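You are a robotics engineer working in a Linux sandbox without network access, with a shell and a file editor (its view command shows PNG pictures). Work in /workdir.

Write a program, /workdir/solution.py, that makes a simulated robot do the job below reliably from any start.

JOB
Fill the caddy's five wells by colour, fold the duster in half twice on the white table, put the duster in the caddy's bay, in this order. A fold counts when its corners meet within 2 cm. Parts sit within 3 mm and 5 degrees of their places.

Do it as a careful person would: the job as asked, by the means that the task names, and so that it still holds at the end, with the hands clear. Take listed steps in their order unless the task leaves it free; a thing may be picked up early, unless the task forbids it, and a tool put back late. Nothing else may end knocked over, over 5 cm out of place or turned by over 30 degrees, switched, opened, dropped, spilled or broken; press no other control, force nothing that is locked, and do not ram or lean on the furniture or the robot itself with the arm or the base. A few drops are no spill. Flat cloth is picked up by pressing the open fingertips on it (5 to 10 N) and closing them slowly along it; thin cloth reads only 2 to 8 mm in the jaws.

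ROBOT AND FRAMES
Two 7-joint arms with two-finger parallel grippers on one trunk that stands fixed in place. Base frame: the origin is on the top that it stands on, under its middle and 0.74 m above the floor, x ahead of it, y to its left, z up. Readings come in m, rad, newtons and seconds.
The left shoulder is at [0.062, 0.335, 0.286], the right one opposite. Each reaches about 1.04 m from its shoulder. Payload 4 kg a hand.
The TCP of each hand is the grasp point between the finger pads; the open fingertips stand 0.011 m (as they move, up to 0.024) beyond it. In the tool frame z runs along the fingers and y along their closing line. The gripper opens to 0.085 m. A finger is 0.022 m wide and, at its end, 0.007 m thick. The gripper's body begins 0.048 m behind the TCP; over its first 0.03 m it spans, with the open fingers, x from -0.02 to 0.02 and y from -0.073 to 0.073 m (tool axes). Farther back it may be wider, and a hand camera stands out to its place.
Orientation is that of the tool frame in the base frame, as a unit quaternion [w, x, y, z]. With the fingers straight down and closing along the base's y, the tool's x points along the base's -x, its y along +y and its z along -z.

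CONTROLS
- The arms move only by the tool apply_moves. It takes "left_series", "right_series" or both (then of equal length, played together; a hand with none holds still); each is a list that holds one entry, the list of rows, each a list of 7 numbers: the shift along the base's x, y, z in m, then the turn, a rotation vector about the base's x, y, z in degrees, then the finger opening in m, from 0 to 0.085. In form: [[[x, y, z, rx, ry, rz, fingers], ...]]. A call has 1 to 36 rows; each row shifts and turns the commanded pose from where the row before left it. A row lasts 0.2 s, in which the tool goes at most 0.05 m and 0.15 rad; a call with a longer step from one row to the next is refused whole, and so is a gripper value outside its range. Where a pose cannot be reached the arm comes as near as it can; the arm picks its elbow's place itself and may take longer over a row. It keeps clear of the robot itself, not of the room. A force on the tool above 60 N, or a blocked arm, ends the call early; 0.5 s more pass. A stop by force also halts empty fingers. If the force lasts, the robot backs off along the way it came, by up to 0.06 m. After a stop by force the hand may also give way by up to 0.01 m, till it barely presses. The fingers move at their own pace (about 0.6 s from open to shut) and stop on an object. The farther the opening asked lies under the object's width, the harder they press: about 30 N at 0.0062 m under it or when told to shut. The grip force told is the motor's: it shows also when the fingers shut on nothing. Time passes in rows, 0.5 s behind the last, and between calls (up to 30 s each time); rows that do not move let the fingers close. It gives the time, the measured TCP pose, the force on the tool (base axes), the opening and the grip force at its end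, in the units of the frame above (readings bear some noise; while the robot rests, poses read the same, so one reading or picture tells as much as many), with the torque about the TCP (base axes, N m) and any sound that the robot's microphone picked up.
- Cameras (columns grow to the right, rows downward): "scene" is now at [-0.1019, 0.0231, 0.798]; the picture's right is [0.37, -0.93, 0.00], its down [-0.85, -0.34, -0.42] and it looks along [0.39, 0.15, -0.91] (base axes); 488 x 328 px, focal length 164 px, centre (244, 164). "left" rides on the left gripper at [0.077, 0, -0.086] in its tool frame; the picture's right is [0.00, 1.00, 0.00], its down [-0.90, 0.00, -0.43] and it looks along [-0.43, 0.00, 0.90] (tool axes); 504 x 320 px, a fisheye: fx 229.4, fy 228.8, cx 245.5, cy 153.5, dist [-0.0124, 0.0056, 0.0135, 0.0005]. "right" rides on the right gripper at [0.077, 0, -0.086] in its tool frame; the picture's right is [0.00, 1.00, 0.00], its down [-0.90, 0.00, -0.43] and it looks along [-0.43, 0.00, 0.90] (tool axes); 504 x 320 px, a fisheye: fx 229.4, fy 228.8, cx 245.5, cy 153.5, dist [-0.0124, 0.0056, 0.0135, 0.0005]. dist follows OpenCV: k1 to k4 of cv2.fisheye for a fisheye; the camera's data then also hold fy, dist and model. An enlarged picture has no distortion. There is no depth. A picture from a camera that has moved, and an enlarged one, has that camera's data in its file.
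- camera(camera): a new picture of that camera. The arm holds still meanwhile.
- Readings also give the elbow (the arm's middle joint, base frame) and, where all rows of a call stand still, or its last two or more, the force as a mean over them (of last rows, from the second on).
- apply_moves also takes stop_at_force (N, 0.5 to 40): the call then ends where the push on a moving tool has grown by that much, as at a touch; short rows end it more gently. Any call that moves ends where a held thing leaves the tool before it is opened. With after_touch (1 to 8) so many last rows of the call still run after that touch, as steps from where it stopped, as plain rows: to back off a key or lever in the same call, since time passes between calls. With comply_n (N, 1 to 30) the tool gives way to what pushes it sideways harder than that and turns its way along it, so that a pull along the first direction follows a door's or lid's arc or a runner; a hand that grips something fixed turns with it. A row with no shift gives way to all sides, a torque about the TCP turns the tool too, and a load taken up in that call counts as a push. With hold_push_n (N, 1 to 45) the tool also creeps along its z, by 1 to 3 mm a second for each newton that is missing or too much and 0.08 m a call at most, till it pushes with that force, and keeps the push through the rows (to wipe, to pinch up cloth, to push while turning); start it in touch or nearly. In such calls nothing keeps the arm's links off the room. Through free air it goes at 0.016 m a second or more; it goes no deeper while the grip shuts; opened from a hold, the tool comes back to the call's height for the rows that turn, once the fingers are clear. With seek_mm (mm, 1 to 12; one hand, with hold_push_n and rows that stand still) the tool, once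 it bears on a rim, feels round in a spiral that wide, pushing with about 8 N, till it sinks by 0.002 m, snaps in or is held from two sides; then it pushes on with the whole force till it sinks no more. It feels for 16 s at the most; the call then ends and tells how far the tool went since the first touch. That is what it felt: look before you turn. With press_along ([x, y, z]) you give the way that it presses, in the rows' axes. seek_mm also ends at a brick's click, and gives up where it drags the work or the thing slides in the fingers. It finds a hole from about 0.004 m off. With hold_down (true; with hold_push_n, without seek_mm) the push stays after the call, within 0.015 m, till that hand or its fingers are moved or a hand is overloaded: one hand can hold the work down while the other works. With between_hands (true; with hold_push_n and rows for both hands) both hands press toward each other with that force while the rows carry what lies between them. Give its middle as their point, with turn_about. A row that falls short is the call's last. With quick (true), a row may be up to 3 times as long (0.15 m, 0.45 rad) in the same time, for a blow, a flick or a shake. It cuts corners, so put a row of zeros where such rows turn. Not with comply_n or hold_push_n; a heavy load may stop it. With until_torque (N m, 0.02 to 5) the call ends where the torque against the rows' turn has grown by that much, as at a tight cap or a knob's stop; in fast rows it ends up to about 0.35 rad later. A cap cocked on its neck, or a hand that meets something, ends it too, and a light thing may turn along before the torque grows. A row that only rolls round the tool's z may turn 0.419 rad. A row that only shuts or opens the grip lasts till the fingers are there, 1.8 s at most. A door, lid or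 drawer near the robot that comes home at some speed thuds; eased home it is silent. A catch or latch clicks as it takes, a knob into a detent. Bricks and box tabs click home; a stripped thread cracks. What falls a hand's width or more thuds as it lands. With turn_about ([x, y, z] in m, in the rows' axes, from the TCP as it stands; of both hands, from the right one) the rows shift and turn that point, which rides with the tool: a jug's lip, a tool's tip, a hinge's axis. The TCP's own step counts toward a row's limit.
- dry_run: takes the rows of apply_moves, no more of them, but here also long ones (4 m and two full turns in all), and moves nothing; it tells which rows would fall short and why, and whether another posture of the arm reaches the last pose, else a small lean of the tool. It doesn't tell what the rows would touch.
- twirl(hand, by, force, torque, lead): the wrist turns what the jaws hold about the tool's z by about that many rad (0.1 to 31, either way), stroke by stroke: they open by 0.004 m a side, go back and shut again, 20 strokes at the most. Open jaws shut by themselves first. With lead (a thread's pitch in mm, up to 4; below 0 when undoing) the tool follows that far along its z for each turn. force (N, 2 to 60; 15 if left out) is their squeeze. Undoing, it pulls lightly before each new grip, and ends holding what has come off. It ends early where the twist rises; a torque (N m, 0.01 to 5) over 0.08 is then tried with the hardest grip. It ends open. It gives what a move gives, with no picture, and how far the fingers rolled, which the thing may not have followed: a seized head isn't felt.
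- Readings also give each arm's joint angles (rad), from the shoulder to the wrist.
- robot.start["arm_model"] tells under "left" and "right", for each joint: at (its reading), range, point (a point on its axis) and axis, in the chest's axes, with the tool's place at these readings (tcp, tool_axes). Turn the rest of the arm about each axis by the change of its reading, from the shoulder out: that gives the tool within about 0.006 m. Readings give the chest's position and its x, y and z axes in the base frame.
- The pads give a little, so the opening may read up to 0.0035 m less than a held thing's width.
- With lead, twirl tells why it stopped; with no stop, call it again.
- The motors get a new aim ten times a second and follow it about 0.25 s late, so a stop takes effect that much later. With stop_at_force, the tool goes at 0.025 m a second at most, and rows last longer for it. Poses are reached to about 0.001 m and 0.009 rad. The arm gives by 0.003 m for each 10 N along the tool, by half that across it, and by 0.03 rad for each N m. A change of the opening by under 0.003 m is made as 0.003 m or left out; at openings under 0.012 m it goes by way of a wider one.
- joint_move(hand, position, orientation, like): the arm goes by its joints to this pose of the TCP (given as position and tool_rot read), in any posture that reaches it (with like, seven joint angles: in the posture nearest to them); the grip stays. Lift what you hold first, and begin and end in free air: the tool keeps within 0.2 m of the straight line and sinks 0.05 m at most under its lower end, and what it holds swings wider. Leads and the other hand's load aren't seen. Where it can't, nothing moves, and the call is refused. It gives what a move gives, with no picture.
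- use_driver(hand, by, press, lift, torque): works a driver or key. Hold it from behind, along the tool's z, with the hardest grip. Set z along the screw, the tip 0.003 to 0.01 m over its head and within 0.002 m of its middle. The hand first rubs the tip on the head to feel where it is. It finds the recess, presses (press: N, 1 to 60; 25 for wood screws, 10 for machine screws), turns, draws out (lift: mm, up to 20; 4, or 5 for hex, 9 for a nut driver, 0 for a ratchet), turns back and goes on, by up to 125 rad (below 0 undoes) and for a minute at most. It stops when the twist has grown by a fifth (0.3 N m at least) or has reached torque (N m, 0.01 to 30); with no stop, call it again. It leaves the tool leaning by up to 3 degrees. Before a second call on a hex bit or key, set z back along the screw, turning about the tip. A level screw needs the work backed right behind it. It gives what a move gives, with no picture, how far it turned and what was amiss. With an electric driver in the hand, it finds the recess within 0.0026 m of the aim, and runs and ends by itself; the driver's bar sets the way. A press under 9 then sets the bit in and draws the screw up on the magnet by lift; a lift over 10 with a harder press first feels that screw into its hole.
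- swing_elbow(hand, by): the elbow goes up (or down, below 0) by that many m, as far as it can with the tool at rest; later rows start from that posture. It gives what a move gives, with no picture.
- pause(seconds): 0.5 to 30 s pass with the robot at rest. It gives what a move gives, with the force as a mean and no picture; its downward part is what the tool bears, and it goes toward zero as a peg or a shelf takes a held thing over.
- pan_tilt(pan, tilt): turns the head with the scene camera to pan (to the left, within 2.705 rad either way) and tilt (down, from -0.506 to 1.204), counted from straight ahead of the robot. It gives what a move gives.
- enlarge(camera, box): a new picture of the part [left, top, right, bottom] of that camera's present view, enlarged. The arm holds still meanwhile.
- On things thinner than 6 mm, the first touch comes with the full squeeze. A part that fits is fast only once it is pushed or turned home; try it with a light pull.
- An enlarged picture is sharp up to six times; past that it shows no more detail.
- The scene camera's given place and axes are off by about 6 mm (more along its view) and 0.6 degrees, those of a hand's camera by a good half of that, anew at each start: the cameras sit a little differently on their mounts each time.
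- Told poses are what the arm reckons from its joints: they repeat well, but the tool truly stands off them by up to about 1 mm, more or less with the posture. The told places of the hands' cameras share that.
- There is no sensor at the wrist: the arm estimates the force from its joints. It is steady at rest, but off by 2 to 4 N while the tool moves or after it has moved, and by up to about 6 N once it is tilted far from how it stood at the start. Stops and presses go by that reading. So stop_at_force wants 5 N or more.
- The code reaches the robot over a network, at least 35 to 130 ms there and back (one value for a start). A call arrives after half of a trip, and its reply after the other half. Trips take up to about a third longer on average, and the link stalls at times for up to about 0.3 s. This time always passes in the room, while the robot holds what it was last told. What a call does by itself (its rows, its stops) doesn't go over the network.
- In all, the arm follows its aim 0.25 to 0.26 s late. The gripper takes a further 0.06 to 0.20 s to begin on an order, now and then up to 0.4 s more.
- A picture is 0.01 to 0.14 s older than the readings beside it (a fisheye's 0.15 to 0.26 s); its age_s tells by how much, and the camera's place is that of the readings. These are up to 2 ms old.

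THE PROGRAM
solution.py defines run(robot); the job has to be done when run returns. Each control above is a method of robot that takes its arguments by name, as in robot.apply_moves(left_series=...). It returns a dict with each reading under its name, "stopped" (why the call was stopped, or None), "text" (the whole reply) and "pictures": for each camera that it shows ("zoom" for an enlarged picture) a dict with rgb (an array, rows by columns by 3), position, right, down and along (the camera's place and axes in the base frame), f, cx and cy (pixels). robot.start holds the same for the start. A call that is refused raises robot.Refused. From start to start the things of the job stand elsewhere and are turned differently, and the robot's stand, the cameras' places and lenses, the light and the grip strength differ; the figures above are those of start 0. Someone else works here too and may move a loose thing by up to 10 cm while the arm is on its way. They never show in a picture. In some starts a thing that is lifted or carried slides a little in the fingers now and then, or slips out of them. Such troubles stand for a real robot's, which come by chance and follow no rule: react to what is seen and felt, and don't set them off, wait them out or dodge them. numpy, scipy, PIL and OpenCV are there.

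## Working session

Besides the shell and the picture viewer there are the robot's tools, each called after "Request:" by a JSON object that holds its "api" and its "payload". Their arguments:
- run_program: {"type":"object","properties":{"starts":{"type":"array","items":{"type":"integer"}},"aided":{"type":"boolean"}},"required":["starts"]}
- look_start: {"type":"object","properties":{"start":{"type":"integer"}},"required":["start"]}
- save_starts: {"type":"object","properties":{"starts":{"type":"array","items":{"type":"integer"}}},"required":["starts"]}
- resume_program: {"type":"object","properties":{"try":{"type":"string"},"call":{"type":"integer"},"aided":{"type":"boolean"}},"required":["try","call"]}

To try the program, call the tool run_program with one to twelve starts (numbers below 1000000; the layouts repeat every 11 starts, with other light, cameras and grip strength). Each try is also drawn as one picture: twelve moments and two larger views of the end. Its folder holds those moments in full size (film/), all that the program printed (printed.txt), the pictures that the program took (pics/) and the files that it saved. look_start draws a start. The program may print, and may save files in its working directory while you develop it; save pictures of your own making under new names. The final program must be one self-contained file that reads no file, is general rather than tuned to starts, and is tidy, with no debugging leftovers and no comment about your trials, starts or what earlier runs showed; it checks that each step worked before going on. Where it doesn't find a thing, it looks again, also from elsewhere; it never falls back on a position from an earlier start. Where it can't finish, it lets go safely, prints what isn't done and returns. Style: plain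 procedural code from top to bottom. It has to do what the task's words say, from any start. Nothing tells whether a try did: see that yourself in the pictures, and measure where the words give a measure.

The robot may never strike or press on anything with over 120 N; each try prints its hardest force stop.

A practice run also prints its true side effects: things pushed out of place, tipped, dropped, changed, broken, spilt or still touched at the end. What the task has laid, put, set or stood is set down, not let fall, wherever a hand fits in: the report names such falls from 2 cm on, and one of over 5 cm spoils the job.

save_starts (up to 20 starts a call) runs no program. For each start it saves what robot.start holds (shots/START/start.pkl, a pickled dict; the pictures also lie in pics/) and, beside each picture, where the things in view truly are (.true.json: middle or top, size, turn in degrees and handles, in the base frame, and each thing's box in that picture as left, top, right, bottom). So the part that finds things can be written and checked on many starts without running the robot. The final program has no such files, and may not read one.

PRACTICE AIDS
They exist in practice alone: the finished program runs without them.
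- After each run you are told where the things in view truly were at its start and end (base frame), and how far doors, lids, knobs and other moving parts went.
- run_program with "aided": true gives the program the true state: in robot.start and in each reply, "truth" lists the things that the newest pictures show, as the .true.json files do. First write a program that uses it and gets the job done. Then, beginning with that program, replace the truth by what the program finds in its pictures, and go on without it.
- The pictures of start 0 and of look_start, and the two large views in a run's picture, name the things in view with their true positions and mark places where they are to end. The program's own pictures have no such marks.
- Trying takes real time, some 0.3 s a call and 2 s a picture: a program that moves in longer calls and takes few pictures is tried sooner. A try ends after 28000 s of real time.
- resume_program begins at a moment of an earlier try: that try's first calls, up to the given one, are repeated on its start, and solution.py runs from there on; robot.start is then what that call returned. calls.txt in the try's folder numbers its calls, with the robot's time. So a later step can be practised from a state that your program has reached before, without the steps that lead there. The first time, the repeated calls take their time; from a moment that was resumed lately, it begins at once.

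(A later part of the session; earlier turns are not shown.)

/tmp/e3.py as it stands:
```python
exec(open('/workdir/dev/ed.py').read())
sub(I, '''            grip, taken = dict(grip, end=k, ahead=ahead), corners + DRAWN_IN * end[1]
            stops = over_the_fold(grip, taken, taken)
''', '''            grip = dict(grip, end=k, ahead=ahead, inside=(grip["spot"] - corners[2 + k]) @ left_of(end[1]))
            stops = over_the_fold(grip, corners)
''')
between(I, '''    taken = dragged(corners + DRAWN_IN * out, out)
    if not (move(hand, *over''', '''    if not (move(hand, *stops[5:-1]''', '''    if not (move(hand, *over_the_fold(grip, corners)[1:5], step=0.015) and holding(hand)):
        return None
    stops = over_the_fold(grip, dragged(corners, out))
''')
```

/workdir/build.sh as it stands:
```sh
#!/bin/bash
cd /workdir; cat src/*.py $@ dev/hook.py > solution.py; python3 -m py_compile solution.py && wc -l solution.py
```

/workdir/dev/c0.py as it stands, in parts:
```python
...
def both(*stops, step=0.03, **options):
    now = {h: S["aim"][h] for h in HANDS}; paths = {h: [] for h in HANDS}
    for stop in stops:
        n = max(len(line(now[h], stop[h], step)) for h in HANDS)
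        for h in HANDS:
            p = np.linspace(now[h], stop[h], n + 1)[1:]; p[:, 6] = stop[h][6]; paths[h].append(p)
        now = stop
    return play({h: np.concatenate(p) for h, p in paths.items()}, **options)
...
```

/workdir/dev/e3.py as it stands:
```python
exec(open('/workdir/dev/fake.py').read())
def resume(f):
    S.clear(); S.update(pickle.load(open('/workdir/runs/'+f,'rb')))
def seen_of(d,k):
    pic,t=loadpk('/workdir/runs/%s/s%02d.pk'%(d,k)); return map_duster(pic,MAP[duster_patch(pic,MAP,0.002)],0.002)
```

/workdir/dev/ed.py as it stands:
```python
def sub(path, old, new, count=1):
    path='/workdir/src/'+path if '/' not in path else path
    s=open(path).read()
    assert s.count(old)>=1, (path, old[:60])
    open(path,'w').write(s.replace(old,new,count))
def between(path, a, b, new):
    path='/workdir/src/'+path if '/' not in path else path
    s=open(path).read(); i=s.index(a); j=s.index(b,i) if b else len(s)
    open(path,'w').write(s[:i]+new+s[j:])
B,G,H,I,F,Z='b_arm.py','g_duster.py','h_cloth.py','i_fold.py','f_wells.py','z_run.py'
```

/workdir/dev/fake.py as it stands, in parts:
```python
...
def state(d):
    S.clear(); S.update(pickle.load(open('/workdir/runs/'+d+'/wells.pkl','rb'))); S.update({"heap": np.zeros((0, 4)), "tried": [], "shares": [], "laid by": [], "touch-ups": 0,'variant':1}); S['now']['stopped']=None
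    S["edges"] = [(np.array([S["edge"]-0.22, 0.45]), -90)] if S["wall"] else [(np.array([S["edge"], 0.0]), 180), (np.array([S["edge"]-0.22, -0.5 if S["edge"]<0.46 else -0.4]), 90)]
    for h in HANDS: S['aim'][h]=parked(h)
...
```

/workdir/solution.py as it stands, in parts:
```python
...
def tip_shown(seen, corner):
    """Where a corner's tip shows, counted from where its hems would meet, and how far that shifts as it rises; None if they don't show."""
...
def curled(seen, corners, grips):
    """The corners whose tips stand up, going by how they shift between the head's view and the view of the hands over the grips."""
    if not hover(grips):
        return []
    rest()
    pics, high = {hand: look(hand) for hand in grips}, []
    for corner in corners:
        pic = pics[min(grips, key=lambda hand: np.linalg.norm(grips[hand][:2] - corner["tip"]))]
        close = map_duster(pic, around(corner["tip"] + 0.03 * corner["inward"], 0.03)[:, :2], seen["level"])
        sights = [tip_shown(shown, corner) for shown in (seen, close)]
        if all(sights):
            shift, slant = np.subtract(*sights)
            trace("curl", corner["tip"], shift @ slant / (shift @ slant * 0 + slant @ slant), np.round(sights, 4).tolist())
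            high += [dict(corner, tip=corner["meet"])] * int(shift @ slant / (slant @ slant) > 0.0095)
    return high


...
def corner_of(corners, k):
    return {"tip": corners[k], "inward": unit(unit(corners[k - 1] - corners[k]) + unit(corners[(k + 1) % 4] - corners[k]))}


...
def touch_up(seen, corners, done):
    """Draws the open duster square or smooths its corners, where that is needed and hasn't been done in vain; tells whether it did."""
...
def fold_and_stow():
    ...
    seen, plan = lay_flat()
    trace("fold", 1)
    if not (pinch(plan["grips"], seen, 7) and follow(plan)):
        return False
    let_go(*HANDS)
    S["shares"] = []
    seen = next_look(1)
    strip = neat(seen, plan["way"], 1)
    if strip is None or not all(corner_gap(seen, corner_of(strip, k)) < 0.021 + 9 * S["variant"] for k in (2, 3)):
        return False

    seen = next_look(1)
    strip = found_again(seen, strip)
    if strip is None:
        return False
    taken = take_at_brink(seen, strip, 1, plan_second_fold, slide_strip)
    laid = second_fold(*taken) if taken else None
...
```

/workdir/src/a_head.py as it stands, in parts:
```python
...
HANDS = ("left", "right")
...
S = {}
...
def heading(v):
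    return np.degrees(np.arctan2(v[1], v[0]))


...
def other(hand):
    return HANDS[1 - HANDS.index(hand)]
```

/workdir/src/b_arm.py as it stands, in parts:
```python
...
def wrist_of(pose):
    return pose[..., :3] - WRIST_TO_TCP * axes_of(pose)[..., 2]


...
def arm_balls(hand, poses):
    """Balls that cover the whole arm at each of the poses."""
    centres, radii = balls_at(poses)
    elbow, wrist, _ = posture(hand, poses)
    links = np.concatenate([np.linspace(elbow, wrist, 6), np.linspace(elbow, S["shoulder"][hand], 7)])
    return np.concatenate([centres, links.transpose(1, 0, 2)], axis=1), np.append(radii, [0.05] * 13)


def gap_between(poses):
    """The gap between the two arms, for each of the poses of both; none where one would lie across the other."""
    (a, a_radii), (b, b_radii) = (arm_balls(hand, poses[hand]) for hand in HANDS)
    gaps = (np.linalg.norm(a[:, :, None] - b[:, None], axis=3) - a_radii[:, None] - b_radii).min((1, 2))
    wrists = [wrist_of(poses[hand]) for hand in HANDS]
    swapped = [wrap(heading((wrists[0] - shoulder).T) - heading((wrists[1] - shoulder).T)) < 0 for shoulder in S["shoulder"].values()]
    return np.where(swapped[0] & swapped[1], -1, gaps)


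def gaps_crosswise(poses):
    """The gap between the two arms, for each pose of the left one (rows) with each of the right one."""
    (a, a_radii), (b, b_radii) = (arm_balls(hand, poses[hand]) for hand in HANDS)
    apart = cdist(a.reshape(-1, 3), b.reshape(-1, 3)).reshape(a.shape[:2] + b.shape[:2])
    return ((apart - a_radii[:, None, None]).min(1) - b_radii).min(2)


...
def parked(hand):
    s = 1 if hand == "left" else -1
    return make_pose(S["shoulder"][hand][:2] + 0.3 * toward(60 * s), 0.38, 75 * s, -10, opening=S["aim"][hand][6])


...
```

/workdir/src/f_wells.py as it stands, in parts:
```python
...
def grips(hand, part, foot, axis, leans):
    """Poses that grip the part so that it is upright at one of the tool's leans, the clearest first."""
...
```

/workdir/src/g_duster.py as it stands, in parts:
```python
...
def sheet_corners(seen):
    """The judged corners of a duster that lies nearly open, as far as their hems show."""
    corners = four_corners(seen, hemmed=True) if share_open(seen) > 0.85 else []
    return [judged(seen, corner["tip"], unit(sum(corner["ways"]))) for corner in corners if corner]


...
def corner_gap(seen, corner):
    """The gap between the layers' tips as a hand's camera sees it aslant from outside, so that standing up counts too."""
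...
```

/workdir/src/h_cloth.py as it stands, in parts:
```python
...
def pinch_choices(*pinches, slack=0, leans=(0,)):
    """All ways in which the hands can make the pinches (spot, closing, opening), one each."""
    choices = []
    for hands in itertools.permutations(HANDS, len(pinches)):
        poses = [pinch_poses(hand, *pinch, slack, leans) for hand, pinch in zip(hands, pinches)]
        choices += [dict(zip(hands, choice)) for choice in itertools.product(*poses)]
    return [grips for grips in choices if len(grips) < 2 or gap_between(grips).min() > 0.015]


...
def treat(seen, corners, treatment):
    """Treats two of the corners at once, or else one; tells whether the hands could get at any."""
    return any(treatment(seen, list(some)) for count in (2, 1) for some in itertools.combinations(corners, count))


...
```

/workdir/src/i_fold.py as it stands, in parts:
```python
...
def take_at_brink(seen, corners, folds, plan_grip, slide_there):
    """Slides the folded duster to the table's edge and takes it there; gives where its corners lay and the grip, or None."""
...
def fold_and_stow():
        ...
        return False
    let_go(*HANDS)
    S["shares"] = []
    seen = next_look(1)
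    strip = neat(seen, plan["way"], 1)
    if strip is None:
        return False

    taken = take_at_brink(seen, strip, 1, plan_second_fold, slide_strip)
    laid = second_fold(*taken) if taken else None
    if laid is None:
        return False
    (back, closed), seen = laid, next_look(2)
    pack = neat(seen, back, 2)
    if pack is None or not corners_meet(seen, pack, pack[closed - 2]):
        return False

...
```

```bash
cd /workdir; cat > /tmp/p2.py <<'EOF'
exec(open('/workdir/dev/ed.py').read())
between(B,'def gap_between(','def gaps_crosswise','''def gap_to_crossing(left, right):
    """How far the places of the left and the right hand are from where one arm would lie across the other."""
    return 0.4 * np.radians(np.maximum(*(heading((left - shoulder).T) - heading((right - shoulder).T) for shoulder in S["shoulder"].values())))


def gap_between(poses):
    """The gap between the two arms, for each of the poses of both."""
    (a, a_radii), (b, b_radii) = (arm_balls(hand, poses[hand]) for hand in HANDS)
    gaps = (np.linalg.norm(a[:, :, None] - b[:, None], axis=3) - a_radii[:, None] - b_radii).min((1, 2))
    return np.minimum(gaps, gap_to_crossing(*(wrist_of(poses[hand]) for hand in HANDS)))


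''')
sub(H,'''    return [grips for grips in choices if len(grips) < 2 or gap_between(grips).min() > 0.015]''',
'''    return [grips for grips in choices
            if len(grips) < 2 or min(gap_between(grips).min(), gap_to_crossing(grips["left"][:3], grips["right"][:3])) > 0.015]''')
EOF
python3 /tmp/p2.py; ./build.sh; python3 dev/q6.py 083_start52 083_start46 083_start41 2>&1 | cut -c1-200 | grep -A16 "plan"  | grep -v iron | head -70
```

```text
3015 solution.py
    plan 0.5690058464734096 -90.0 [ 0. -1.] [0.358 0.265] {'right': array([90.,  0.,  0.]), 'left': array([90.,  0.,  0.])}
    no plan 0 0
 fold1 12 0.3
{'l': [388, 409, 200, 90, 0, 0], 'r': [388, 130, 200, 90, 0, 0]}
{'l': [497, 485, 200, 0, 0, 0], 'r': [221, 474, 200, 0, 10, 30]}
{'l': [497, 485, 100, 0, 0, 0], 'r': [221, 474, 100, 0, 10, 30]}
{'l': [497, 425, 75, 0, 0, 0], 'r': [222, 417, 75, 0, 10, 20]}
{'l': [497, 345, 50, 0, 0, 0], 'r': [222, 341, 50, 0, 10, 10]}
{'l': [497, 265, 32, 0, 0, 0], 'r': [222, 265, 32, 0, 10, 0]}
{'l': [497, 265, 32, 15, 0, 0], 'r': [228, 193, 32, 15, 0, 0]}
{'l': [497, 265, 32, 30, 0, 0], 'r': [255, 125, 32, 30, 0, 0]}
{'l': [497, 265, 32, 45, 0, 0], 'r': [300, 67, 32, 45, 0, 0]}
{'l': [497, 265, 32, 60, 0, 0], 'r': [358, 23, 32, 60, 0, 0]}
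{'l': [497, 265, 32, 75, 0, 0], 'r': [425, -5, 32, 75, 0, 0]}
{'l': [498, 264, 32, 90, 0, 0], 'r': [498, -14, 32, 90, 0, 0]}
    slide left [0.43  0.125] [0.43  0.317] 0.0
 slide True 0.1
 fold2 left [[0.417, 0.476, 0.035, -0.0, 0.0, -55.0, 0.0], [0.417, 0.317, 0.165, -0.0, 0.0, 0.0, 0.0], [0.417, 0.159, 0.035, -0.0, 0.0, 55.0, 0.0]] 0.1
--
    plan 0.5699684923809107 -90.0 [ 0. -1.] [0.35  0.265] {'right': array([90.,  0.,  0.]), 'left': array([90.,  0.,  0.])}
    no plan 0 0
 fold1 12 0.3
{'l': [380, 409, 200, 90, 0, 0], 'r': [380, 130, 200, 90, 0, 0]}
{'l': [489, 485, 200, 0, 0, 0], 'r': [214, 474, 200, 0, 10, 30]}
{'l': [489, 485, 100, 0, 0, 0], 'r': [214, 474, 100, 0, 10, 30]}
{'l': [489, 425, 75, 0, 0, 0], 'r': [214, 417, 75, 0, 10, 20]}
{'l': [489, 345, 50, 0, 0, 0], 'r': [214, 341, 50, 0, 10, 10]}
{'l': [489, 265, 32, 0, 0, 0], 'r': [214, 265, 32, 0, 10, 0]}
{'l': [490, 265, 32, 15, 0, 0], 'r': [220, 193, 32, 15, 0, 0]}
{'l': [490, 265, 32, 30, 0, 0], 'r': [248, 125, 32, 30, 0, 0]}
{'l': [490, 265, 32, 45, 0, 0], 'r': [292, 67, 32, 45, 0, 0]}
{'l': [490, 265, 32, 60, 0, 0], 'r': [350, 23, 32, 60, 0, 0]}
{'l': [490, 265, 32, 75, 0, 0], 'r': [418, -5, 32, 75, 0, 0]}
{'l': [490, 264, 32, 90, 0, 0], 'r': [490, -14, 32, 90, 0, 0]}
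    slide left [0.423 0.125] [0.422 0.317] 0.0
 slide True 0.1
 fold2 left [[0.404, 0.475, 0.034, 12.38, -8.537, -55.928, 0.0], [0.404, 0.317, 0.164, -0.0, -15.0, 0.0, 0.0], [0.404, 0.16, 0.034, -12.38, -8.537, 55.928, 0.0]] 0.1
--
    plan 0.5699744280876731 -90.0 [ 0. -1.] [0.35  0.265] {'right': array([90.,  0.,  0.]), 'left': array([90.,  0.,  0.])}
    no plan 0 0
 fold1 12 0.3
{'l': [380, 409, 200, 90, 0, 0], 'r': [380, 130, 200, 90, 0, 0]}
{'l': [489, 485, 200, 0, 0, 0], 'r': [214, 474, 200, 0, 10, 30]}
{'l': [489, 485, 100, 0, 0, 0], 'r': [214, 474, 100, 0, 10, 30]}
{'l': [489, 425, 75, 0, 0, 0], 'r': [214, 417, 75, 0, 10, 20]}
{'l': [489, 345, 50, 0, 0, 0], 'r': [214, 341, 50, 0, 10, 10]}
{'l': [489, 265, 32, 0, 0, 0], 'r': [214, 265, 32, 0, 10, 0]}
{'l': [490, 265, 32, 15, 0, 0], 'r': [220, 193, 32, 15, 0, 0]}
{'l': [490, 265, 32, 30, 0, 0], 'r': [248, 125, 32, 30, 0, 0]}
{'l': [490, 265, 32, 45, 0, 0], 'r': [292, 67, 32, 45, 0, 0]}
{'l': [490, 265, 32, 60, 0, 0], 'r': [350, 23, 32, 60, 0, 0]}
{'l': [490, 265, 32, 75, 0, 0], 'r': [418, -5, 32, 75, 0, 0]}
{'l': [490, 264, 32, 90, 0, 0], 'r': [490, -14, 32, 90, 0, 0]}
    slide left [0.423 0.125] [0.422 0.317] 0.0
 slide True 0.1
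 fold2 left [[0.41, 0.476, 0.035, -0.0, 0.0, -55.0, 0.0], [0.41, 0.317, 0.165, -0.0, 0.0, 0.0, 0.0], [0.41, 0.159, 0.035, -0.0, 0.0, 55.0, 0.0]] 0.1
```

```bash
cd /workdir; cat > /tmp/p3.py <<'EOF'
exec(open('/workdir/dev/ed.py').read())
between(I,'''    if strip is None or not all(corner_gap''','''    taken = take_at_brink(seen, strip''','''    if strip is None or max(corner_gap(seen, corner_of(strip, k)) for k in (2, 3)) < 0:
        return False

''')
sub(I,'shift @ slant / (shift @ slant * 0 + slant @ slant)','shift @ slant / (slant @ slant)')
EOF
python3 /tmp/p3.py; ./build.sh; cp -r src dev/src_085; cat > /tmp/t1.py <<'EOF'
exec(open('/workdir/dev/e3.py').read())
import re,glob
# offline smoke test of touch_up / tip_shown on recorded flat views
n=0
for d in ['084_start59','084_start60','084_start63']:
    state(d)
    log=open('/workdir/runs/%s/log.txt'%d).read().split('\n')
    for i,l in enumerate(log):
        if ' lack ' in l and n<8:
            k=[int(x.split()[3]) for x in log[:i] if ' TRUE ' in x and ' seen ' in x][-1]
            seen=seen_of(d,k); cs=sheet_corners(seen); n+=1
            for h in HANDS: S['aim'][h]=parked(h)
            print(d,k,[c['lies'] for c in cs],[None if tip_shown(seen,c) is None else np.round(tip_shown(seen,c)[0]*1000,1).tolist() for c in cs])
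            done=collections.defaultdict(list)
            print(touch_up(seen,cs,done),dict(done).keys())
            for h in HANDS: S['aim'][h]=parked(h)
            print(treat(seen,[dict(c,tip=c['meet']) for c in cs[:2]],uncurl,0.024))
EOF
python3 /tmp/t1.py 2>&1 | cut -c1-200 | tail -50
```

```text
3011 solution.py
084_start59 6 ['flat', 'flat', 'flat', 'flat'] [[13.2, 4.4], [-3.3, 3.1], [-1.7, -0.5], [4.4, 3.9]]
    lack 0.01517843661311874 [0.294 0.311 0.294 0.305]
    stretch 0.01817843661311874 [array([0.423, 0.19 ]), array([0.131, 0.157])]
True dict_keys(['stretch'])
    uncurl 0.0064800000000000005 [array([ 0.153, -0.149]), array([ 0.456, -0.122])]
True
084_start59 7 ['flat', 'rough', 'flat', 'flat'] [[10.0, 4.2], [-4.0, 3.6], [-0.6, -0.0], [2.2, 1.1]]
    lack 0.010256289226173332 [0.299 0.314 0.314 0.303]
    iron [array([ 0.458, -0.124])] 0.03
    iron [array([ 0.458, -0.124])] 0.036
True dict_keys(['stretch', 'smooth'])
    uncurl 0.0064800000000000005 [array([ 0.153, -0.148]), array([ 0.458, -0.124])]
True
084_start59 8 ['flat', 'flat', 'flat', 'flat'] [[12.1, 3.2], [-8.0, 1.5], [-0.7, -0.1], [2.7, 1.2]]
    lack 0.014434029271690851 [0.295 0.311 0.314 0.306]
    stretch 0.01743402927169085 [array([ 0.169, -0.157]), array([ 0.463, -0.134])]
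True dict_keys(['stretch'])
    uncurl 0.0064800000000000005 [array([ 0.164, -0.159]), array([ 0.469, -0.135])]
True
084_start59 9 ['flat', 'flat', 'flat', 'flat'] [[3.7, 2.4], [-2.8, 1.5], [-0.5, -0.1], [2.3, 1.4]]
    lack 0.0011840649368424095 [0.309 0.312 0.312 0.308]
False dict_keys(['stretch', 'smooth'])
    uncurl 0.0064800000000000005 [array([ 0.16, -0.16]), array([ 0.474, -0.135])]
True
084_start60 9 ['rough', 'flat', 'flat', 'flat'] [[34.5, 0.5], [-4.2, 6.4], [-6.5, -0.2], [2.2, -0.7]]
    lack 0.006444802118954596 [0.303 0.304 0.305 0.304]
    iron [array([ 0.104, -0.151])] 0.03
    iron [array([ 0.104, -0.151])] 0.036
True dict_keys(['stretch', 'smooth'])
    uncurl 0.0064800000000000005 [array([ 0.104, -0.151]), array([ 0.409, -0.154])]
True
084_start60 11 ['flat', 'flat', 'flat', 'flat'] [[-1.0, 2.0], [-5.4, 4.0], [-4.8, -4.6], [0.4, -2.1]]
    lack 0.03402585980173006 [0.275 0.303 0.295 0.301]
    stretch 0.037025859801730066 [array([ 0.122, -0.161]), array([ 0.397, -0.148])]
True dict_keys(['stretch'])
    uncurl 0.0064800000000000005 [array([ 0.126, -0.161]), array([ 0.401, -0.15 ])]
True
084_start60 12 ['rough', 'flat', 'flat', 'flat'] [[-3.1, 1.3], [-7.5, 0.8], [-4.2, -6.1], [0.7, -2.8]]
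    lack 0.03516617298615787 [0.274 0.303 0.297 0.3  ]
    stretch 0.038166172986157876 [array([ 0.109, -0.161]), array([ 0.383, -0.156])]
True dict_keys(['stretch'])
    uncurl 0.0064800000000000005 [array([ 0.109, -0.161]), array([ 0.389, -0.155])]
True
084_start60 13 ['rough', 'flat', 'flat', 'flat'] [[2.3, 3.3], [-6.7, 1.1], [-4.3, -5.2], [-1.9, -6.0]]
    lack 0.035240147049215076 [0.274 0.306 0.304 0.289]
    stretch 0.03824014704921508 [array([ 0.086, -0.164]), array([ 0.359, -0.178])]
True dict_keys(['stretch'])
    uncurl 0.0064800000000000005 [array([ 0.086, -0.164]), array([ 0.366, -0.177])]
True
```

Request:
{"api": "run_program", "payload": {"starts": [70,71,72,73,74,75,76,77,78,79,80,85], "aided": true}}

```text
start 70: the program ran to its end; ended at 1978 s after 993 calls; force stops 0; side effects: none; picture: runs/085_start70/film.png
truly, at the start (base frame, m): glue stick middle [0.225, -0.04, 0.046], turned -166.0 degrees; oil bottle middle [0.364, 0.069, 0.044], turned -101.0 degrees; nozzle tube middle [0.066, -0.2, 0.031], turned 100.0 degrees; paste bottle middle [0.392, -0.232, 0.035], turned -137.0 degrees; grease pot middle [0.186, 0.043, 0.025], turned 23.0 degrees; duster middle [0.295, 0.25, 0.021], its own corners [[0.33, 0.265, 0.001], [0.254, 0.355, 0.001], [0.351, 0.279, 0.001], [0.233, 0.133, 0.001]], 24% lying open; white table top [0.14, 0.25, 0.0], turned -90.0 degrees; caddy's bay top [0.323, 0.575, 0.004], turned -90.0 degrees; care caddy middle [0.29, 0.575, 0.011], turned 90.0 degrees
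truly, at the end (base frame, m): glue stick middle [0.182, 0.496, 0.05], turned -12.0 degrees; paste bottle middle [0.186, 0.622, 0.039], turned -49.0 degrees; grease pot middle [0.186, 0.667, 0.029], turned 179.0 degrees; duster middle [0.269, 0.03, 0.004], its own corners [[0.39, 0.208, 0.005], [0.424, -0.09, 0.018], [0.156, -0.147, 0.001], [0.134, 0.158, 0.006]], 89% lying open; white table top [0.14, 0.25, 0.0], turned -90.0 degrees; caddy's bay top [0.322, 0.58, 0.004], turned -91.0 degrees; care caddy middle [0.289, 0.581, 0.011], turned 89.0 degrees
Not done: the duster is not folded in the bay. Why: practice time is up

start 71: the program ran to its end; ended at 1965 s after 1088 calls; force stops 0; side effects: none; picture: runs/085_start71/film.png
truly, at the start (base frame, m): glue stick middle [0.399, -0.113, 0.046], turned 24.0 degrees; oil bottle middle [0.136, -0.067, 0.044], turned 113.0 degrees; nozzle tube middle [0.057, -0.186, 0.031], turned -156.0 degrees; paste bottle middle [0.291, -0.051, 0.035], turned 125.0 degrees; grease pot middle [0.36, -0.196, 0.025], turned 2.0 degrees; duster middle [0.194, 0.183, 0.02], its own corners [[0.241, 0.183, 0.001], [0.206, 0.267, 0.001], [0.252, 0.182, 0.009], [0.159, 0.054, 0.001]], 22% lying open; white table top [0.09, 0.2, 0.0], turned -90.0 degrees; caddy's bay top [0.272, 0.525, 0.004], turned -90.0 degrees; care caddy middle [0.24, 0.525, 0.011], turned 90.0 degrees
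truly, at the end (base frame, m): glue stick middle [0.135, 0.436, 0.05], turned 122.0 degrees; duster middle [0.322, 0.002, 0.003], its own corners [[0.39, 0.16, 0.01], [0.392, 0.158, 0.001], [0.391, -0.157, 0.006], [0.39, -0.144, 0.018]], 52% lying open; white table top [0.09, 0.2, 0.0], turned -90.0 degrees; caddy's bay top [0.273, 0.525, 0.004], turned -90.0 degrees; care caddy middle [0.24, 0.525, 0.011], turned 90.0 degrees
Not done: the duster is not folded in the bay. Why: practice time is up

start 72: the program ran to its end; ended at 731 s after 460 calls; force stops 0; side effects: none; picture: runs/085_start72/film.png
truly, at the start (base frame, m): glue stick middle [0.192, -0.19, 0.046], turned -105.0 degrees; oil bottle middle [0.142, -0.022, 0.044], turned 65.0 degrees; nozzle tube middle [0.192, -0.247, 0.031], turned 102.0 degrees; paste bottle middle [0.303, -0.017, 0.035], turned 100.0 degrees; grease pot middle [0.247, -0.221, 0.025], turned -171.0 degrees; duster middle [0.189, 0.199, 0.027], its own corners [[0.253, 0.183, 0.004], [0.197, 0.267, 0.001], [0.245, 0.222, 0.059], [0.17, 0.071, 0.001]], 21% lying open; white table top [0.09, 0.2, 0.0], turned -90.0 degrees; caddy's bay top [0.273, 0.525, 0.004], turned -90.0 degrees; care caddy middle [0.24, 0.525, 0.011], turned 90.0 degrees
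truly, at the end (base frame, m): glue stick middle [0.137, 0.442, 0.05], turned -59.0 degrees; oil bottle middle [0.138, 0.485, 0.048], turned -128.0 degrees; nozzle tube middle [0.139, 0.526, 0.035], turned 179.0 degrees; paste bottle middle [0.138, 0.567, 0.039], turned -115.0 degrees; grease pot middle [0.139, 0.613, 0.029], turned -10.0 degrees; duster middle [0.305, 0.505, 0.01], its own corners [[0.376, 0.434, 0.019], [0.379, 0.439, 0.024], [0.375, 0.429, 0.006], [0.376, 0.441, 0.007]], 24% lying open; white table top [0.09, 0.2, 0.0], turned -90.0 degrees; caddy's bay top [0.275, 0.527, 0.004], turned -91.0 degrees; care caddy middle [0.243, 0.528, 0.011], turned 89.0 degrees

start 73: the program ran to its end; ended at 1982 s after 1036 calls; force stops 0; side effects: none; picture: runs/085_start73/film.png
truly, at the start (base frame, m): glue stick middle [0.264, -0.217, 0.046], turned 178.0 degrees; oil bottle middle [0.276, -0.042, 0.044], turned 107.0 degrees; nozzle tube middle [0.12, -0.145, 0.031], turned 101.0 degrees; paste bottle middle [0.344, -0.031, 0.035], turned 20.0 degrees; grease pot middle [0.243, -0.106, 0.025], turned -117.0 degrees; duster middle [0.244, 0.222, 0.019], its own corners [[0.285, 0.235, 0.001], [0.192, 0.279, 0.001], [0.274, 0.278, 0.025], [0.281, 0.085, 0.001]], 21% lying open; white table top [0.09, 0.2, 0.0], turned -90.0 degrees; caddy's bay top [0.272, 0.525, 0.004], turned -90.0 degrees; care caddy middle [0.24, 0.525, 0.011], turned 90.0 degrees
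truly, at the end (base frame, m): grease pot middle [0.136, 0.619, 0.029], turned 37.0 degrees; duster middle [0.249, -0.036, 0.014], its own corners [[0.252, 0.009, 0.001], [0.281, 0.134, 0.001], [0.334, 0.013, 0.001], [0.27, -0.229, 0.001]], 42% lying open; white table top [0.09, 0.2, 0.0], turned -90.0 degrees; caddy's bay top [0.271, 0.53, 0.004], turned -92.0 degrees; care caddy middle [0.239, 0.531, 0.011], turned 88.0 degrees
Not done: the duster is not folded in the bay. Why: practice time is up

start 74: the program ran to its end; ended at 1984 s after 1082 calls; force stops 4, the hardest at 70 N; side effects: none; picture: runs/085_start74/film.png
truly, at the start (base frame, m): glue stick middle [0.052, 0.071, 0.046], turned -71.0 degrees; oil bottle middle [0.038, -0.105, 0.044], turned -138.0 degrees; nozzle tube middle [0.018, 0.173, 0.031], turned 85.0 degrees; paste bottle middle [0.144, 0.093, 0.035], turned 139.0 degrees; grease pot middle [0.166, 0.221, 0.025], turned -125.0 degrees; duster middle [0.181, -0.198, 0.018], its own corners [[0.146, -0.193, 0.001], [0.191, -0.289, 0.001], [0.112, -0.189, 0.016], [0.256, -0.068, 0.001]], 21% lying open; white table top [0.26, -0.25, 0.0], turned 90.0 degrees; caddy's bay top [0.078, -0.575, 0.004], turned 90.0 degrees; leaflet middle [0.414, -0.446, 0.133], turned -83.0 degrees; care caddy middle [0.11, -0.575, 0.011], turned -90.0 degrees
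truly, at the end (base frame, m): duster middle [0.394, 0.312, 0.002], its own corners [[0.322, 0.47, 0.002], [0.323, 0.156, 0.01], [0.323, 0.154, 0.007], [0.326, 0.464, -0.01]], 50% lying open; white table top [0.26, -0.25, 0.0], turned 90.0 degrees; caddy's bay top [0.075, -0.578, 0.004], turned 91.0 degrees; leaflet middle [0.291, -0.456, 0.083], turned -77.0 degrees
Not done: the duster is not folded in the bay. Why: practice time is up

start 75: the program ran to its end; ended at 1991 s after 1072 calls; force stops 0; side effects: none; picture: runs/085_start75/film.png
truly, at the start (base frame, m): glue stick middle [0.407, 0.006, 0.046], turned 58.0 degrees; oil bottle middle [0.279, 0.029, 0.044], turned 135.0 degrees; nozzle tube middle [0.089, 0.097, 0.031], turned -44.0 degrees; paste bottle middle [0.116, -0.143, 0.035], turned -83.0 degrees; grease pot middle [0.224, -0.139, 0.025], turned -49.0 degrees; duster middle [0.305, 0.26, 0.019], its own corners [[0.35, 0.271, 0.001], [0.277, 0.361, 0.001], [0.365, 0.286, 0.018], [0.252, 0.136, 0.001]], 22% lying open; white table top [0.14, 0.3, 0.0], turned -90.0 degrees; caddy's bay top [0.323, 0.625, 0.004], turned -90.0 degrees; care caddy middle [0.29, 0.625, 0.011], turned 90.0 degrees
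truly, at the end (base frame, m): glue stick middle [0.186, 0.545, 0.05], turned -170.0 degrees; oil bottle middle [0.187, 0.588, 0.048], turned -81.0 degrees; duster middle [0.311, -0.032, 0.005], its own corners [[0.455, 0.102, 0.001], [0.472, -0.114, 0.001], [0.29, -0.065, 0.001], [0.173, 0.067, 0.001]], 71% lying open; white table top [0.14, 0.3, 0.0], turned -90.0 degrees; caddy's bay top [0.325, 0.63, 0.004], turned -91.0 degrees; care caddy middle [0.292, 0.63, 0.011], turned 89.0 degrees
Not done: the duster is not folded in the bay. Why: practice time is up

start 76: the program ran to its end; ended at 1951 s after 932 calls; force stops 0; side effects: none; picture: runs/085_start76/film.png
truly, at the start (base frame, m): glue stick middle [0.096, 0.21, 0.046], turned -122.0 degrees; oil bottle middle [0.022, 0.089, 0.044], turned -69.0 degrees; nozzle tube middle [0.336, 0.059, 0.031], turned -142.0 degrees; paste bottle middle [0.186, 0.105, 0.035], turned 133.0 degrees; grease pot middle [0.304, -0.061, 0.025], turned -121.0 degrees; duster middle [0.165, -0.214, 0.019], its own corners [[0.135, -0.237, 0.001], [0.222, -0.288, 0.001], [0.116, -0.268, 0.001], [0.118, -0.106, 0.001]], 21% lying open; white table top [0.26, -0.25, 0.0], turned 90.0 degrees; caddy's bay top [0.078, -0.575, 0.004], turned 90.0 degrees; leaflet middle [0.41, -0.47, 0.133], turned -82.0 degrees; care caddy middle [0.11, -0.575, 0.011], turned -90.0 degrees
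truly, at the end (base frame, m): glue stick middle [0.217, -0.487, 0.05], turned -147.0 degrees; oil bottle middle [0.216, -0.531, 0.048], turned 137.0 degrees; nozzle tube middle [0.217, -0.572, 0.035], turned -149.0 degrees; paste bottle middle [0.216, -0.613, 0.039], turned 121.0 degrees; grease pot middle [0.216, -0.658, 0.029], turned -124.0 degrees; duster middle [0.359, 0.038, 0.007], its own corners [[0.177, -0.034, 0.001], [0.351, -0.029, 0.001], [0.5, 0.108, 0.001], [0.339, 0.214, 0.027]], 64% lying open; white table top [0.26, -0.25, 0.0], turned 90.0 degrees; caddy's bay top [0.078, -0.575, 0.004], turned 90.0 degrees; leaflet middle [0.41, -0.47, 0.133], turned -82.0 degrees
Not done: the duster is not folded in the bay. Why: practice time is up

start 77: the program ran to its end; ended at 1966 s after 1029 calls; force stops 0; side effects: none; picture: runs/085_start77/film.png
truly, at the start (base frame, m): glue stick middle [0.2, -0.156, 0.046], turned 148.0 degrees; oil bottle middle [0.321, -0.166, 0.044], turned 172.0 degrees; nozzle tube middle [0.341, 0.064, 0.031], turned -173.0 degrees; paste bottle middle [0.297, 0.059, 0.035], turned 175.0 degrees; grease pot middle [0.155, -0.233, 0.025], turned 61.0 degrees; duster middle [0.21, 0.152, 0.023], its own corners [[0.247, 0.157, 0.001], [0.182, 0.23, 0.001], [0.243, 0.175, 0.001], [0.152, 0.025, 0.001]], 18% lying open; white table top [0.09, 0.2, 0.0], turned -90.0 degrees; caddy's bay top [0.273, 0.525, 0.004], turned -90.0 degrees; care caddy middle [0.24, 0.525, 0.011], turned 90.0 degrees
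truly, at the end (base frame, m): duster middle [0.275, 0.046, 0.012], its own corners [[0.155, -0.013, 0.001], [0.294, 0.201, 0.001], [0.273, 0.06, 0.005], [0.303, -0.088, 0.008]], 54% lying open; white table top [0.09, 0.2, 0.0], turned -90.0 degrees; caddy's bay top [0.275, 0.527, 0.004], turned -91.0 degrees; care caddy middle [0.242, 0.527, 0.011], turned 89.0 degrees
Not done: the duster is not folded in the bay. Why: practice time is up

start 78: the program ran to its end; ended at 1293 s after 706 calls; force stops 0; side effects: none; picture: runs/085_start78/film.png
truly, at the start (base frame, m): glue stick middle [0.164, -0.013, 0.046], turned -62.0 degrees; oil bottle middle [0.273, -0.199, 0.044], turned -73.0 degrees; nozzle tube middle [0.386, 0.027, 0.031], turned 91.0 degrees; paste bottle middle [0.239, -0.145, 0.035], turned 139.0 degrees; grease pot middle [0.345, -0.156, 0.025], turned 98.0 degrees; duster middle [0.313, 0.157, 0.023], its own corners [[0.365, 0.163, 0.001], [0.3, 0.26, 0.001], [0.365, 0.178, 0.041], [0.243, 0.056, 0.001]], 20% lying open; white table top [0.14, 0.2, 0.0], turned -90.0 degrees; caddy's bay top [0.323, 0.525, 0.004], turned -90.0 degrees; care caddy middle [0.29, 0.525, 0.011], turned 90.0 degrees
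truly, at the end (base frame, m): glue stick middle [0.182, 0.439, 0.05], turned 57.0 degrees; oil bottle middle [0.182, 0.482, 0.048], turned 101.0 degrees; nozzle tube middle [0.182, 0.524, 0.035], turned -135.0 degrees; paste bottle middle [0.183, 0.565, 0.039], turned -150.0 degrees; grease pot middle [0.183, 0.609, 0.029], turned -112.0 degrees; duster middle [0.346, 0.506, 0.009], its own corners [[0.422, 0.433, 0.018], [0.422, 0.441, 0.014], [0.419, 0.437, 0.017], [0.421, 0.442, 0.017]], 27% lying open; white table top [0.14, 0.2, 0.0], turned -90.0 degrees; caddy's bay top [0.321, 0.526, 0.004], turned -90.0 degrees; care caddy middle [0.288, 0.526, 0.011], turned 90.0 degrees

start 79: the program ran to its end; ended at 1971 s after 996 calls; force stops 0; side effects: none; picture: runs/085_start79/film.png
truly, at the start (base frame, m): glue stick middle [0.101, 0.189, 0.046], turned -61.0 degrees; oil bottle middle [0.393, -0.032, 0.044], turned 77.0 degrees; nozzle tube middle [0.083, 0.021, 0.031], turned 101.0 degrees; paste bottle middle [0.193, 0.009, 0.035], turned 27.0 degrees; grease pot middle [0.304, 0.18, 0.025], turned 8.0 degrees; duster middle [0.121, -0.193, 0.019], its own corners [[0.087, -0.216, 0.001], [0.179, -0.256, 0.001], [0.076, -0.241, 0.001], [0.1, -0.056, 0.001]], 21% lying open; white table top [0.26, -0.25, 0.0], turned 90.0 degrees; caddy's bay top [0.078, -0.575, 0.004], turned 90.0 degrees; leaflet middle [0.429, -0.343, 0.133], turned -80.0 degrees; care caddy middle [0.11, -0.575, 0.011], turned -90.0 degrees
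truly, at the end (base frame, m): glue stick middle [0.216, -0.488, 0.05], turned -86.0 degrees; oil bottle middle [0.215, -0.532, 0.048], turned -10.0 degrees; nozzle tube middle [0.215, -0.574, 0.035], turned 0.0 degrees; paste bottle middle [0.215, -0.614, 0.039], turned 3.0 degrees; grease pot middle [0.215, -0.66, 0.029], turned 3.0 degrees; duster middle [0.388, 0.269, 0.002], its own corners [[0.545, 0.107, 0.001], [0.234, 0.118, 0.008], [0.236, 0.429, 0.001], [0.533, 0.408, 0.02]], 98% lying open; white table top [0.26, -0.25, 0.0], turned 90.0 degrees; caddy's bay top [0.078, -0.576, 0.004], turned 90.0 degrees; leaflet middle [0.432, -0.354, 0.133], turned -80.0 degrees
Not done: the duster is not folded in the bay. Why: practice time is up

start 80: the program ran to its end; ended at 1997 s after 996 calls; force stops 0; side effects: none; picture: runs/085_start80/film.png
truly, at the start (base frame, m): glue stick middle [0.175, -0.187, 0.046], turned -120.0 degrees; oil bottle middle [0.348, -0.262, 0.044], turned -55.0 degrees; nozzle tube middle [0.2, -0.097, 0.031], turned 152.0 degrees; paste bottle middle [0.142, -0.119, 0.035], turned 180.0 degrees; grease pot middle [0.17, -0.031, 0.025], turned -135.0 degrees; duster middle [0.239, 0.192, 0.022], its own corners [[0.286, 0.185, 0.001], [0.235, 0.277, 0.001], [0.283, 0.231, 0.066], [0.191, 0.05, 0.001]], 20% lying open; white table top [0.09, 0.2, 0.0], turned -90.0 degrees; caddy's bay top [0.272, 0.525, 0.004], turned -90.0 degrees; care caddy middle [0.24, 0.525, 0.011], turned 90.0 degrees
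truly, at the end (base frame, m): glue stick middle [0.134, 0.44, 0.05], turned 48.0 degrees; oil bottle middle [0.134, 0.485, 0.048], turned 10.0 degrees; nozzle tube middle [0.134, 0.526, 0.035], turned 180.0 degrees; paste bottle middle [0.135, 0.567, 0.039], turned -11.0 degrees; grease pot middle [0.135, 0.613, 0.029], turned 31.0 degrees; duster middle [0.228, 0.016, 0.002], its own corners [[0.378, 0.18, 0.002], [0.391, -0.13, 0.001], [0.081, -0.148, 0.002], [0.09, 0.14, 0.001]], 98% lying open; white table top [0.09, 0.2, 0.0], turned -90.0 degrees; caddy's bay top [0.272, 0.528, 0.004], turned -91.0 degrees; care caddy middle [0.24, 0.528, 0.011], turned 89.0 degrees
Not done: the duster is not folded in the bay. Why: practice time is up

start 85: the program ran to its end; ended at 1095 s after 689 calls; force stops 0; side effects: none; picture: runs/085_start85/film.png
truly, at the start (base frame, m): glue stick middle [0.052, 0.071, 0.046], turned -71.0 degrees; oil bottle middle [0.038, -0.105, 0.044], turned -138.0 degrees; nozzle tube middle [0.018, 0.173, 0.031], turned 85.0 degrees; paste bottle middle [0.144, 0.093, 0.035], turned 139.0 degrees; grease pot middle [0.166, 0.221, 0.025], turned -125.0 degrees; duster middle [0.181, -0.198, 0.018], its own corners [[0.146, -0.193, 0.001], [0.191, -0.289, 0.001], [0.112, -0.189, 0.016], [0.256, -0.068, 0.001]], 21% lying open; white table top [0.26, -0.25, 0.0], turned 90.0 degrees; caddy's bay top [0.078, -0.575, 0.004], turned 90.0 degrees; leaflet middle [0.414, -0.447, 0.133], turned -83.0 degrees
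truly, at the end (base frame, m): glue stick middle [0.214, -0.487, 0.05], turned 138.0 degrees; oil bottle middle [0.215, -0.53, 0.048], turned 124.0 degrees; nozzle tube middle [0.215, -0.572, 0.035], turned -147.0 degrees; paste bottle middle [0.215, -0.612, 0.039], turned -129.0 degrees; grease pot middle [0.215, -0.658, 0.029], turned 27.0 degrees; duster middle [0.097, -0.567, 0.01], its own corners [[0.177, -0.646, 0.005], [0.175, -0.643, 0.007], [0.17, -0.608, 0.027], [0.167, -0.598, 0.03]], 26% lying open; white table top [0.26, -0.25, 0.0], turned 90.0 degrees; caddy's bay top [0.078, -0.575, 0.004], turned 90.0 degrees; leaflet middle [0.414, -0.447, 0.133], turned -83.0 degrees; care caddy middle [0.11, -0.575, 0.011], turned -90.0 degrees
```

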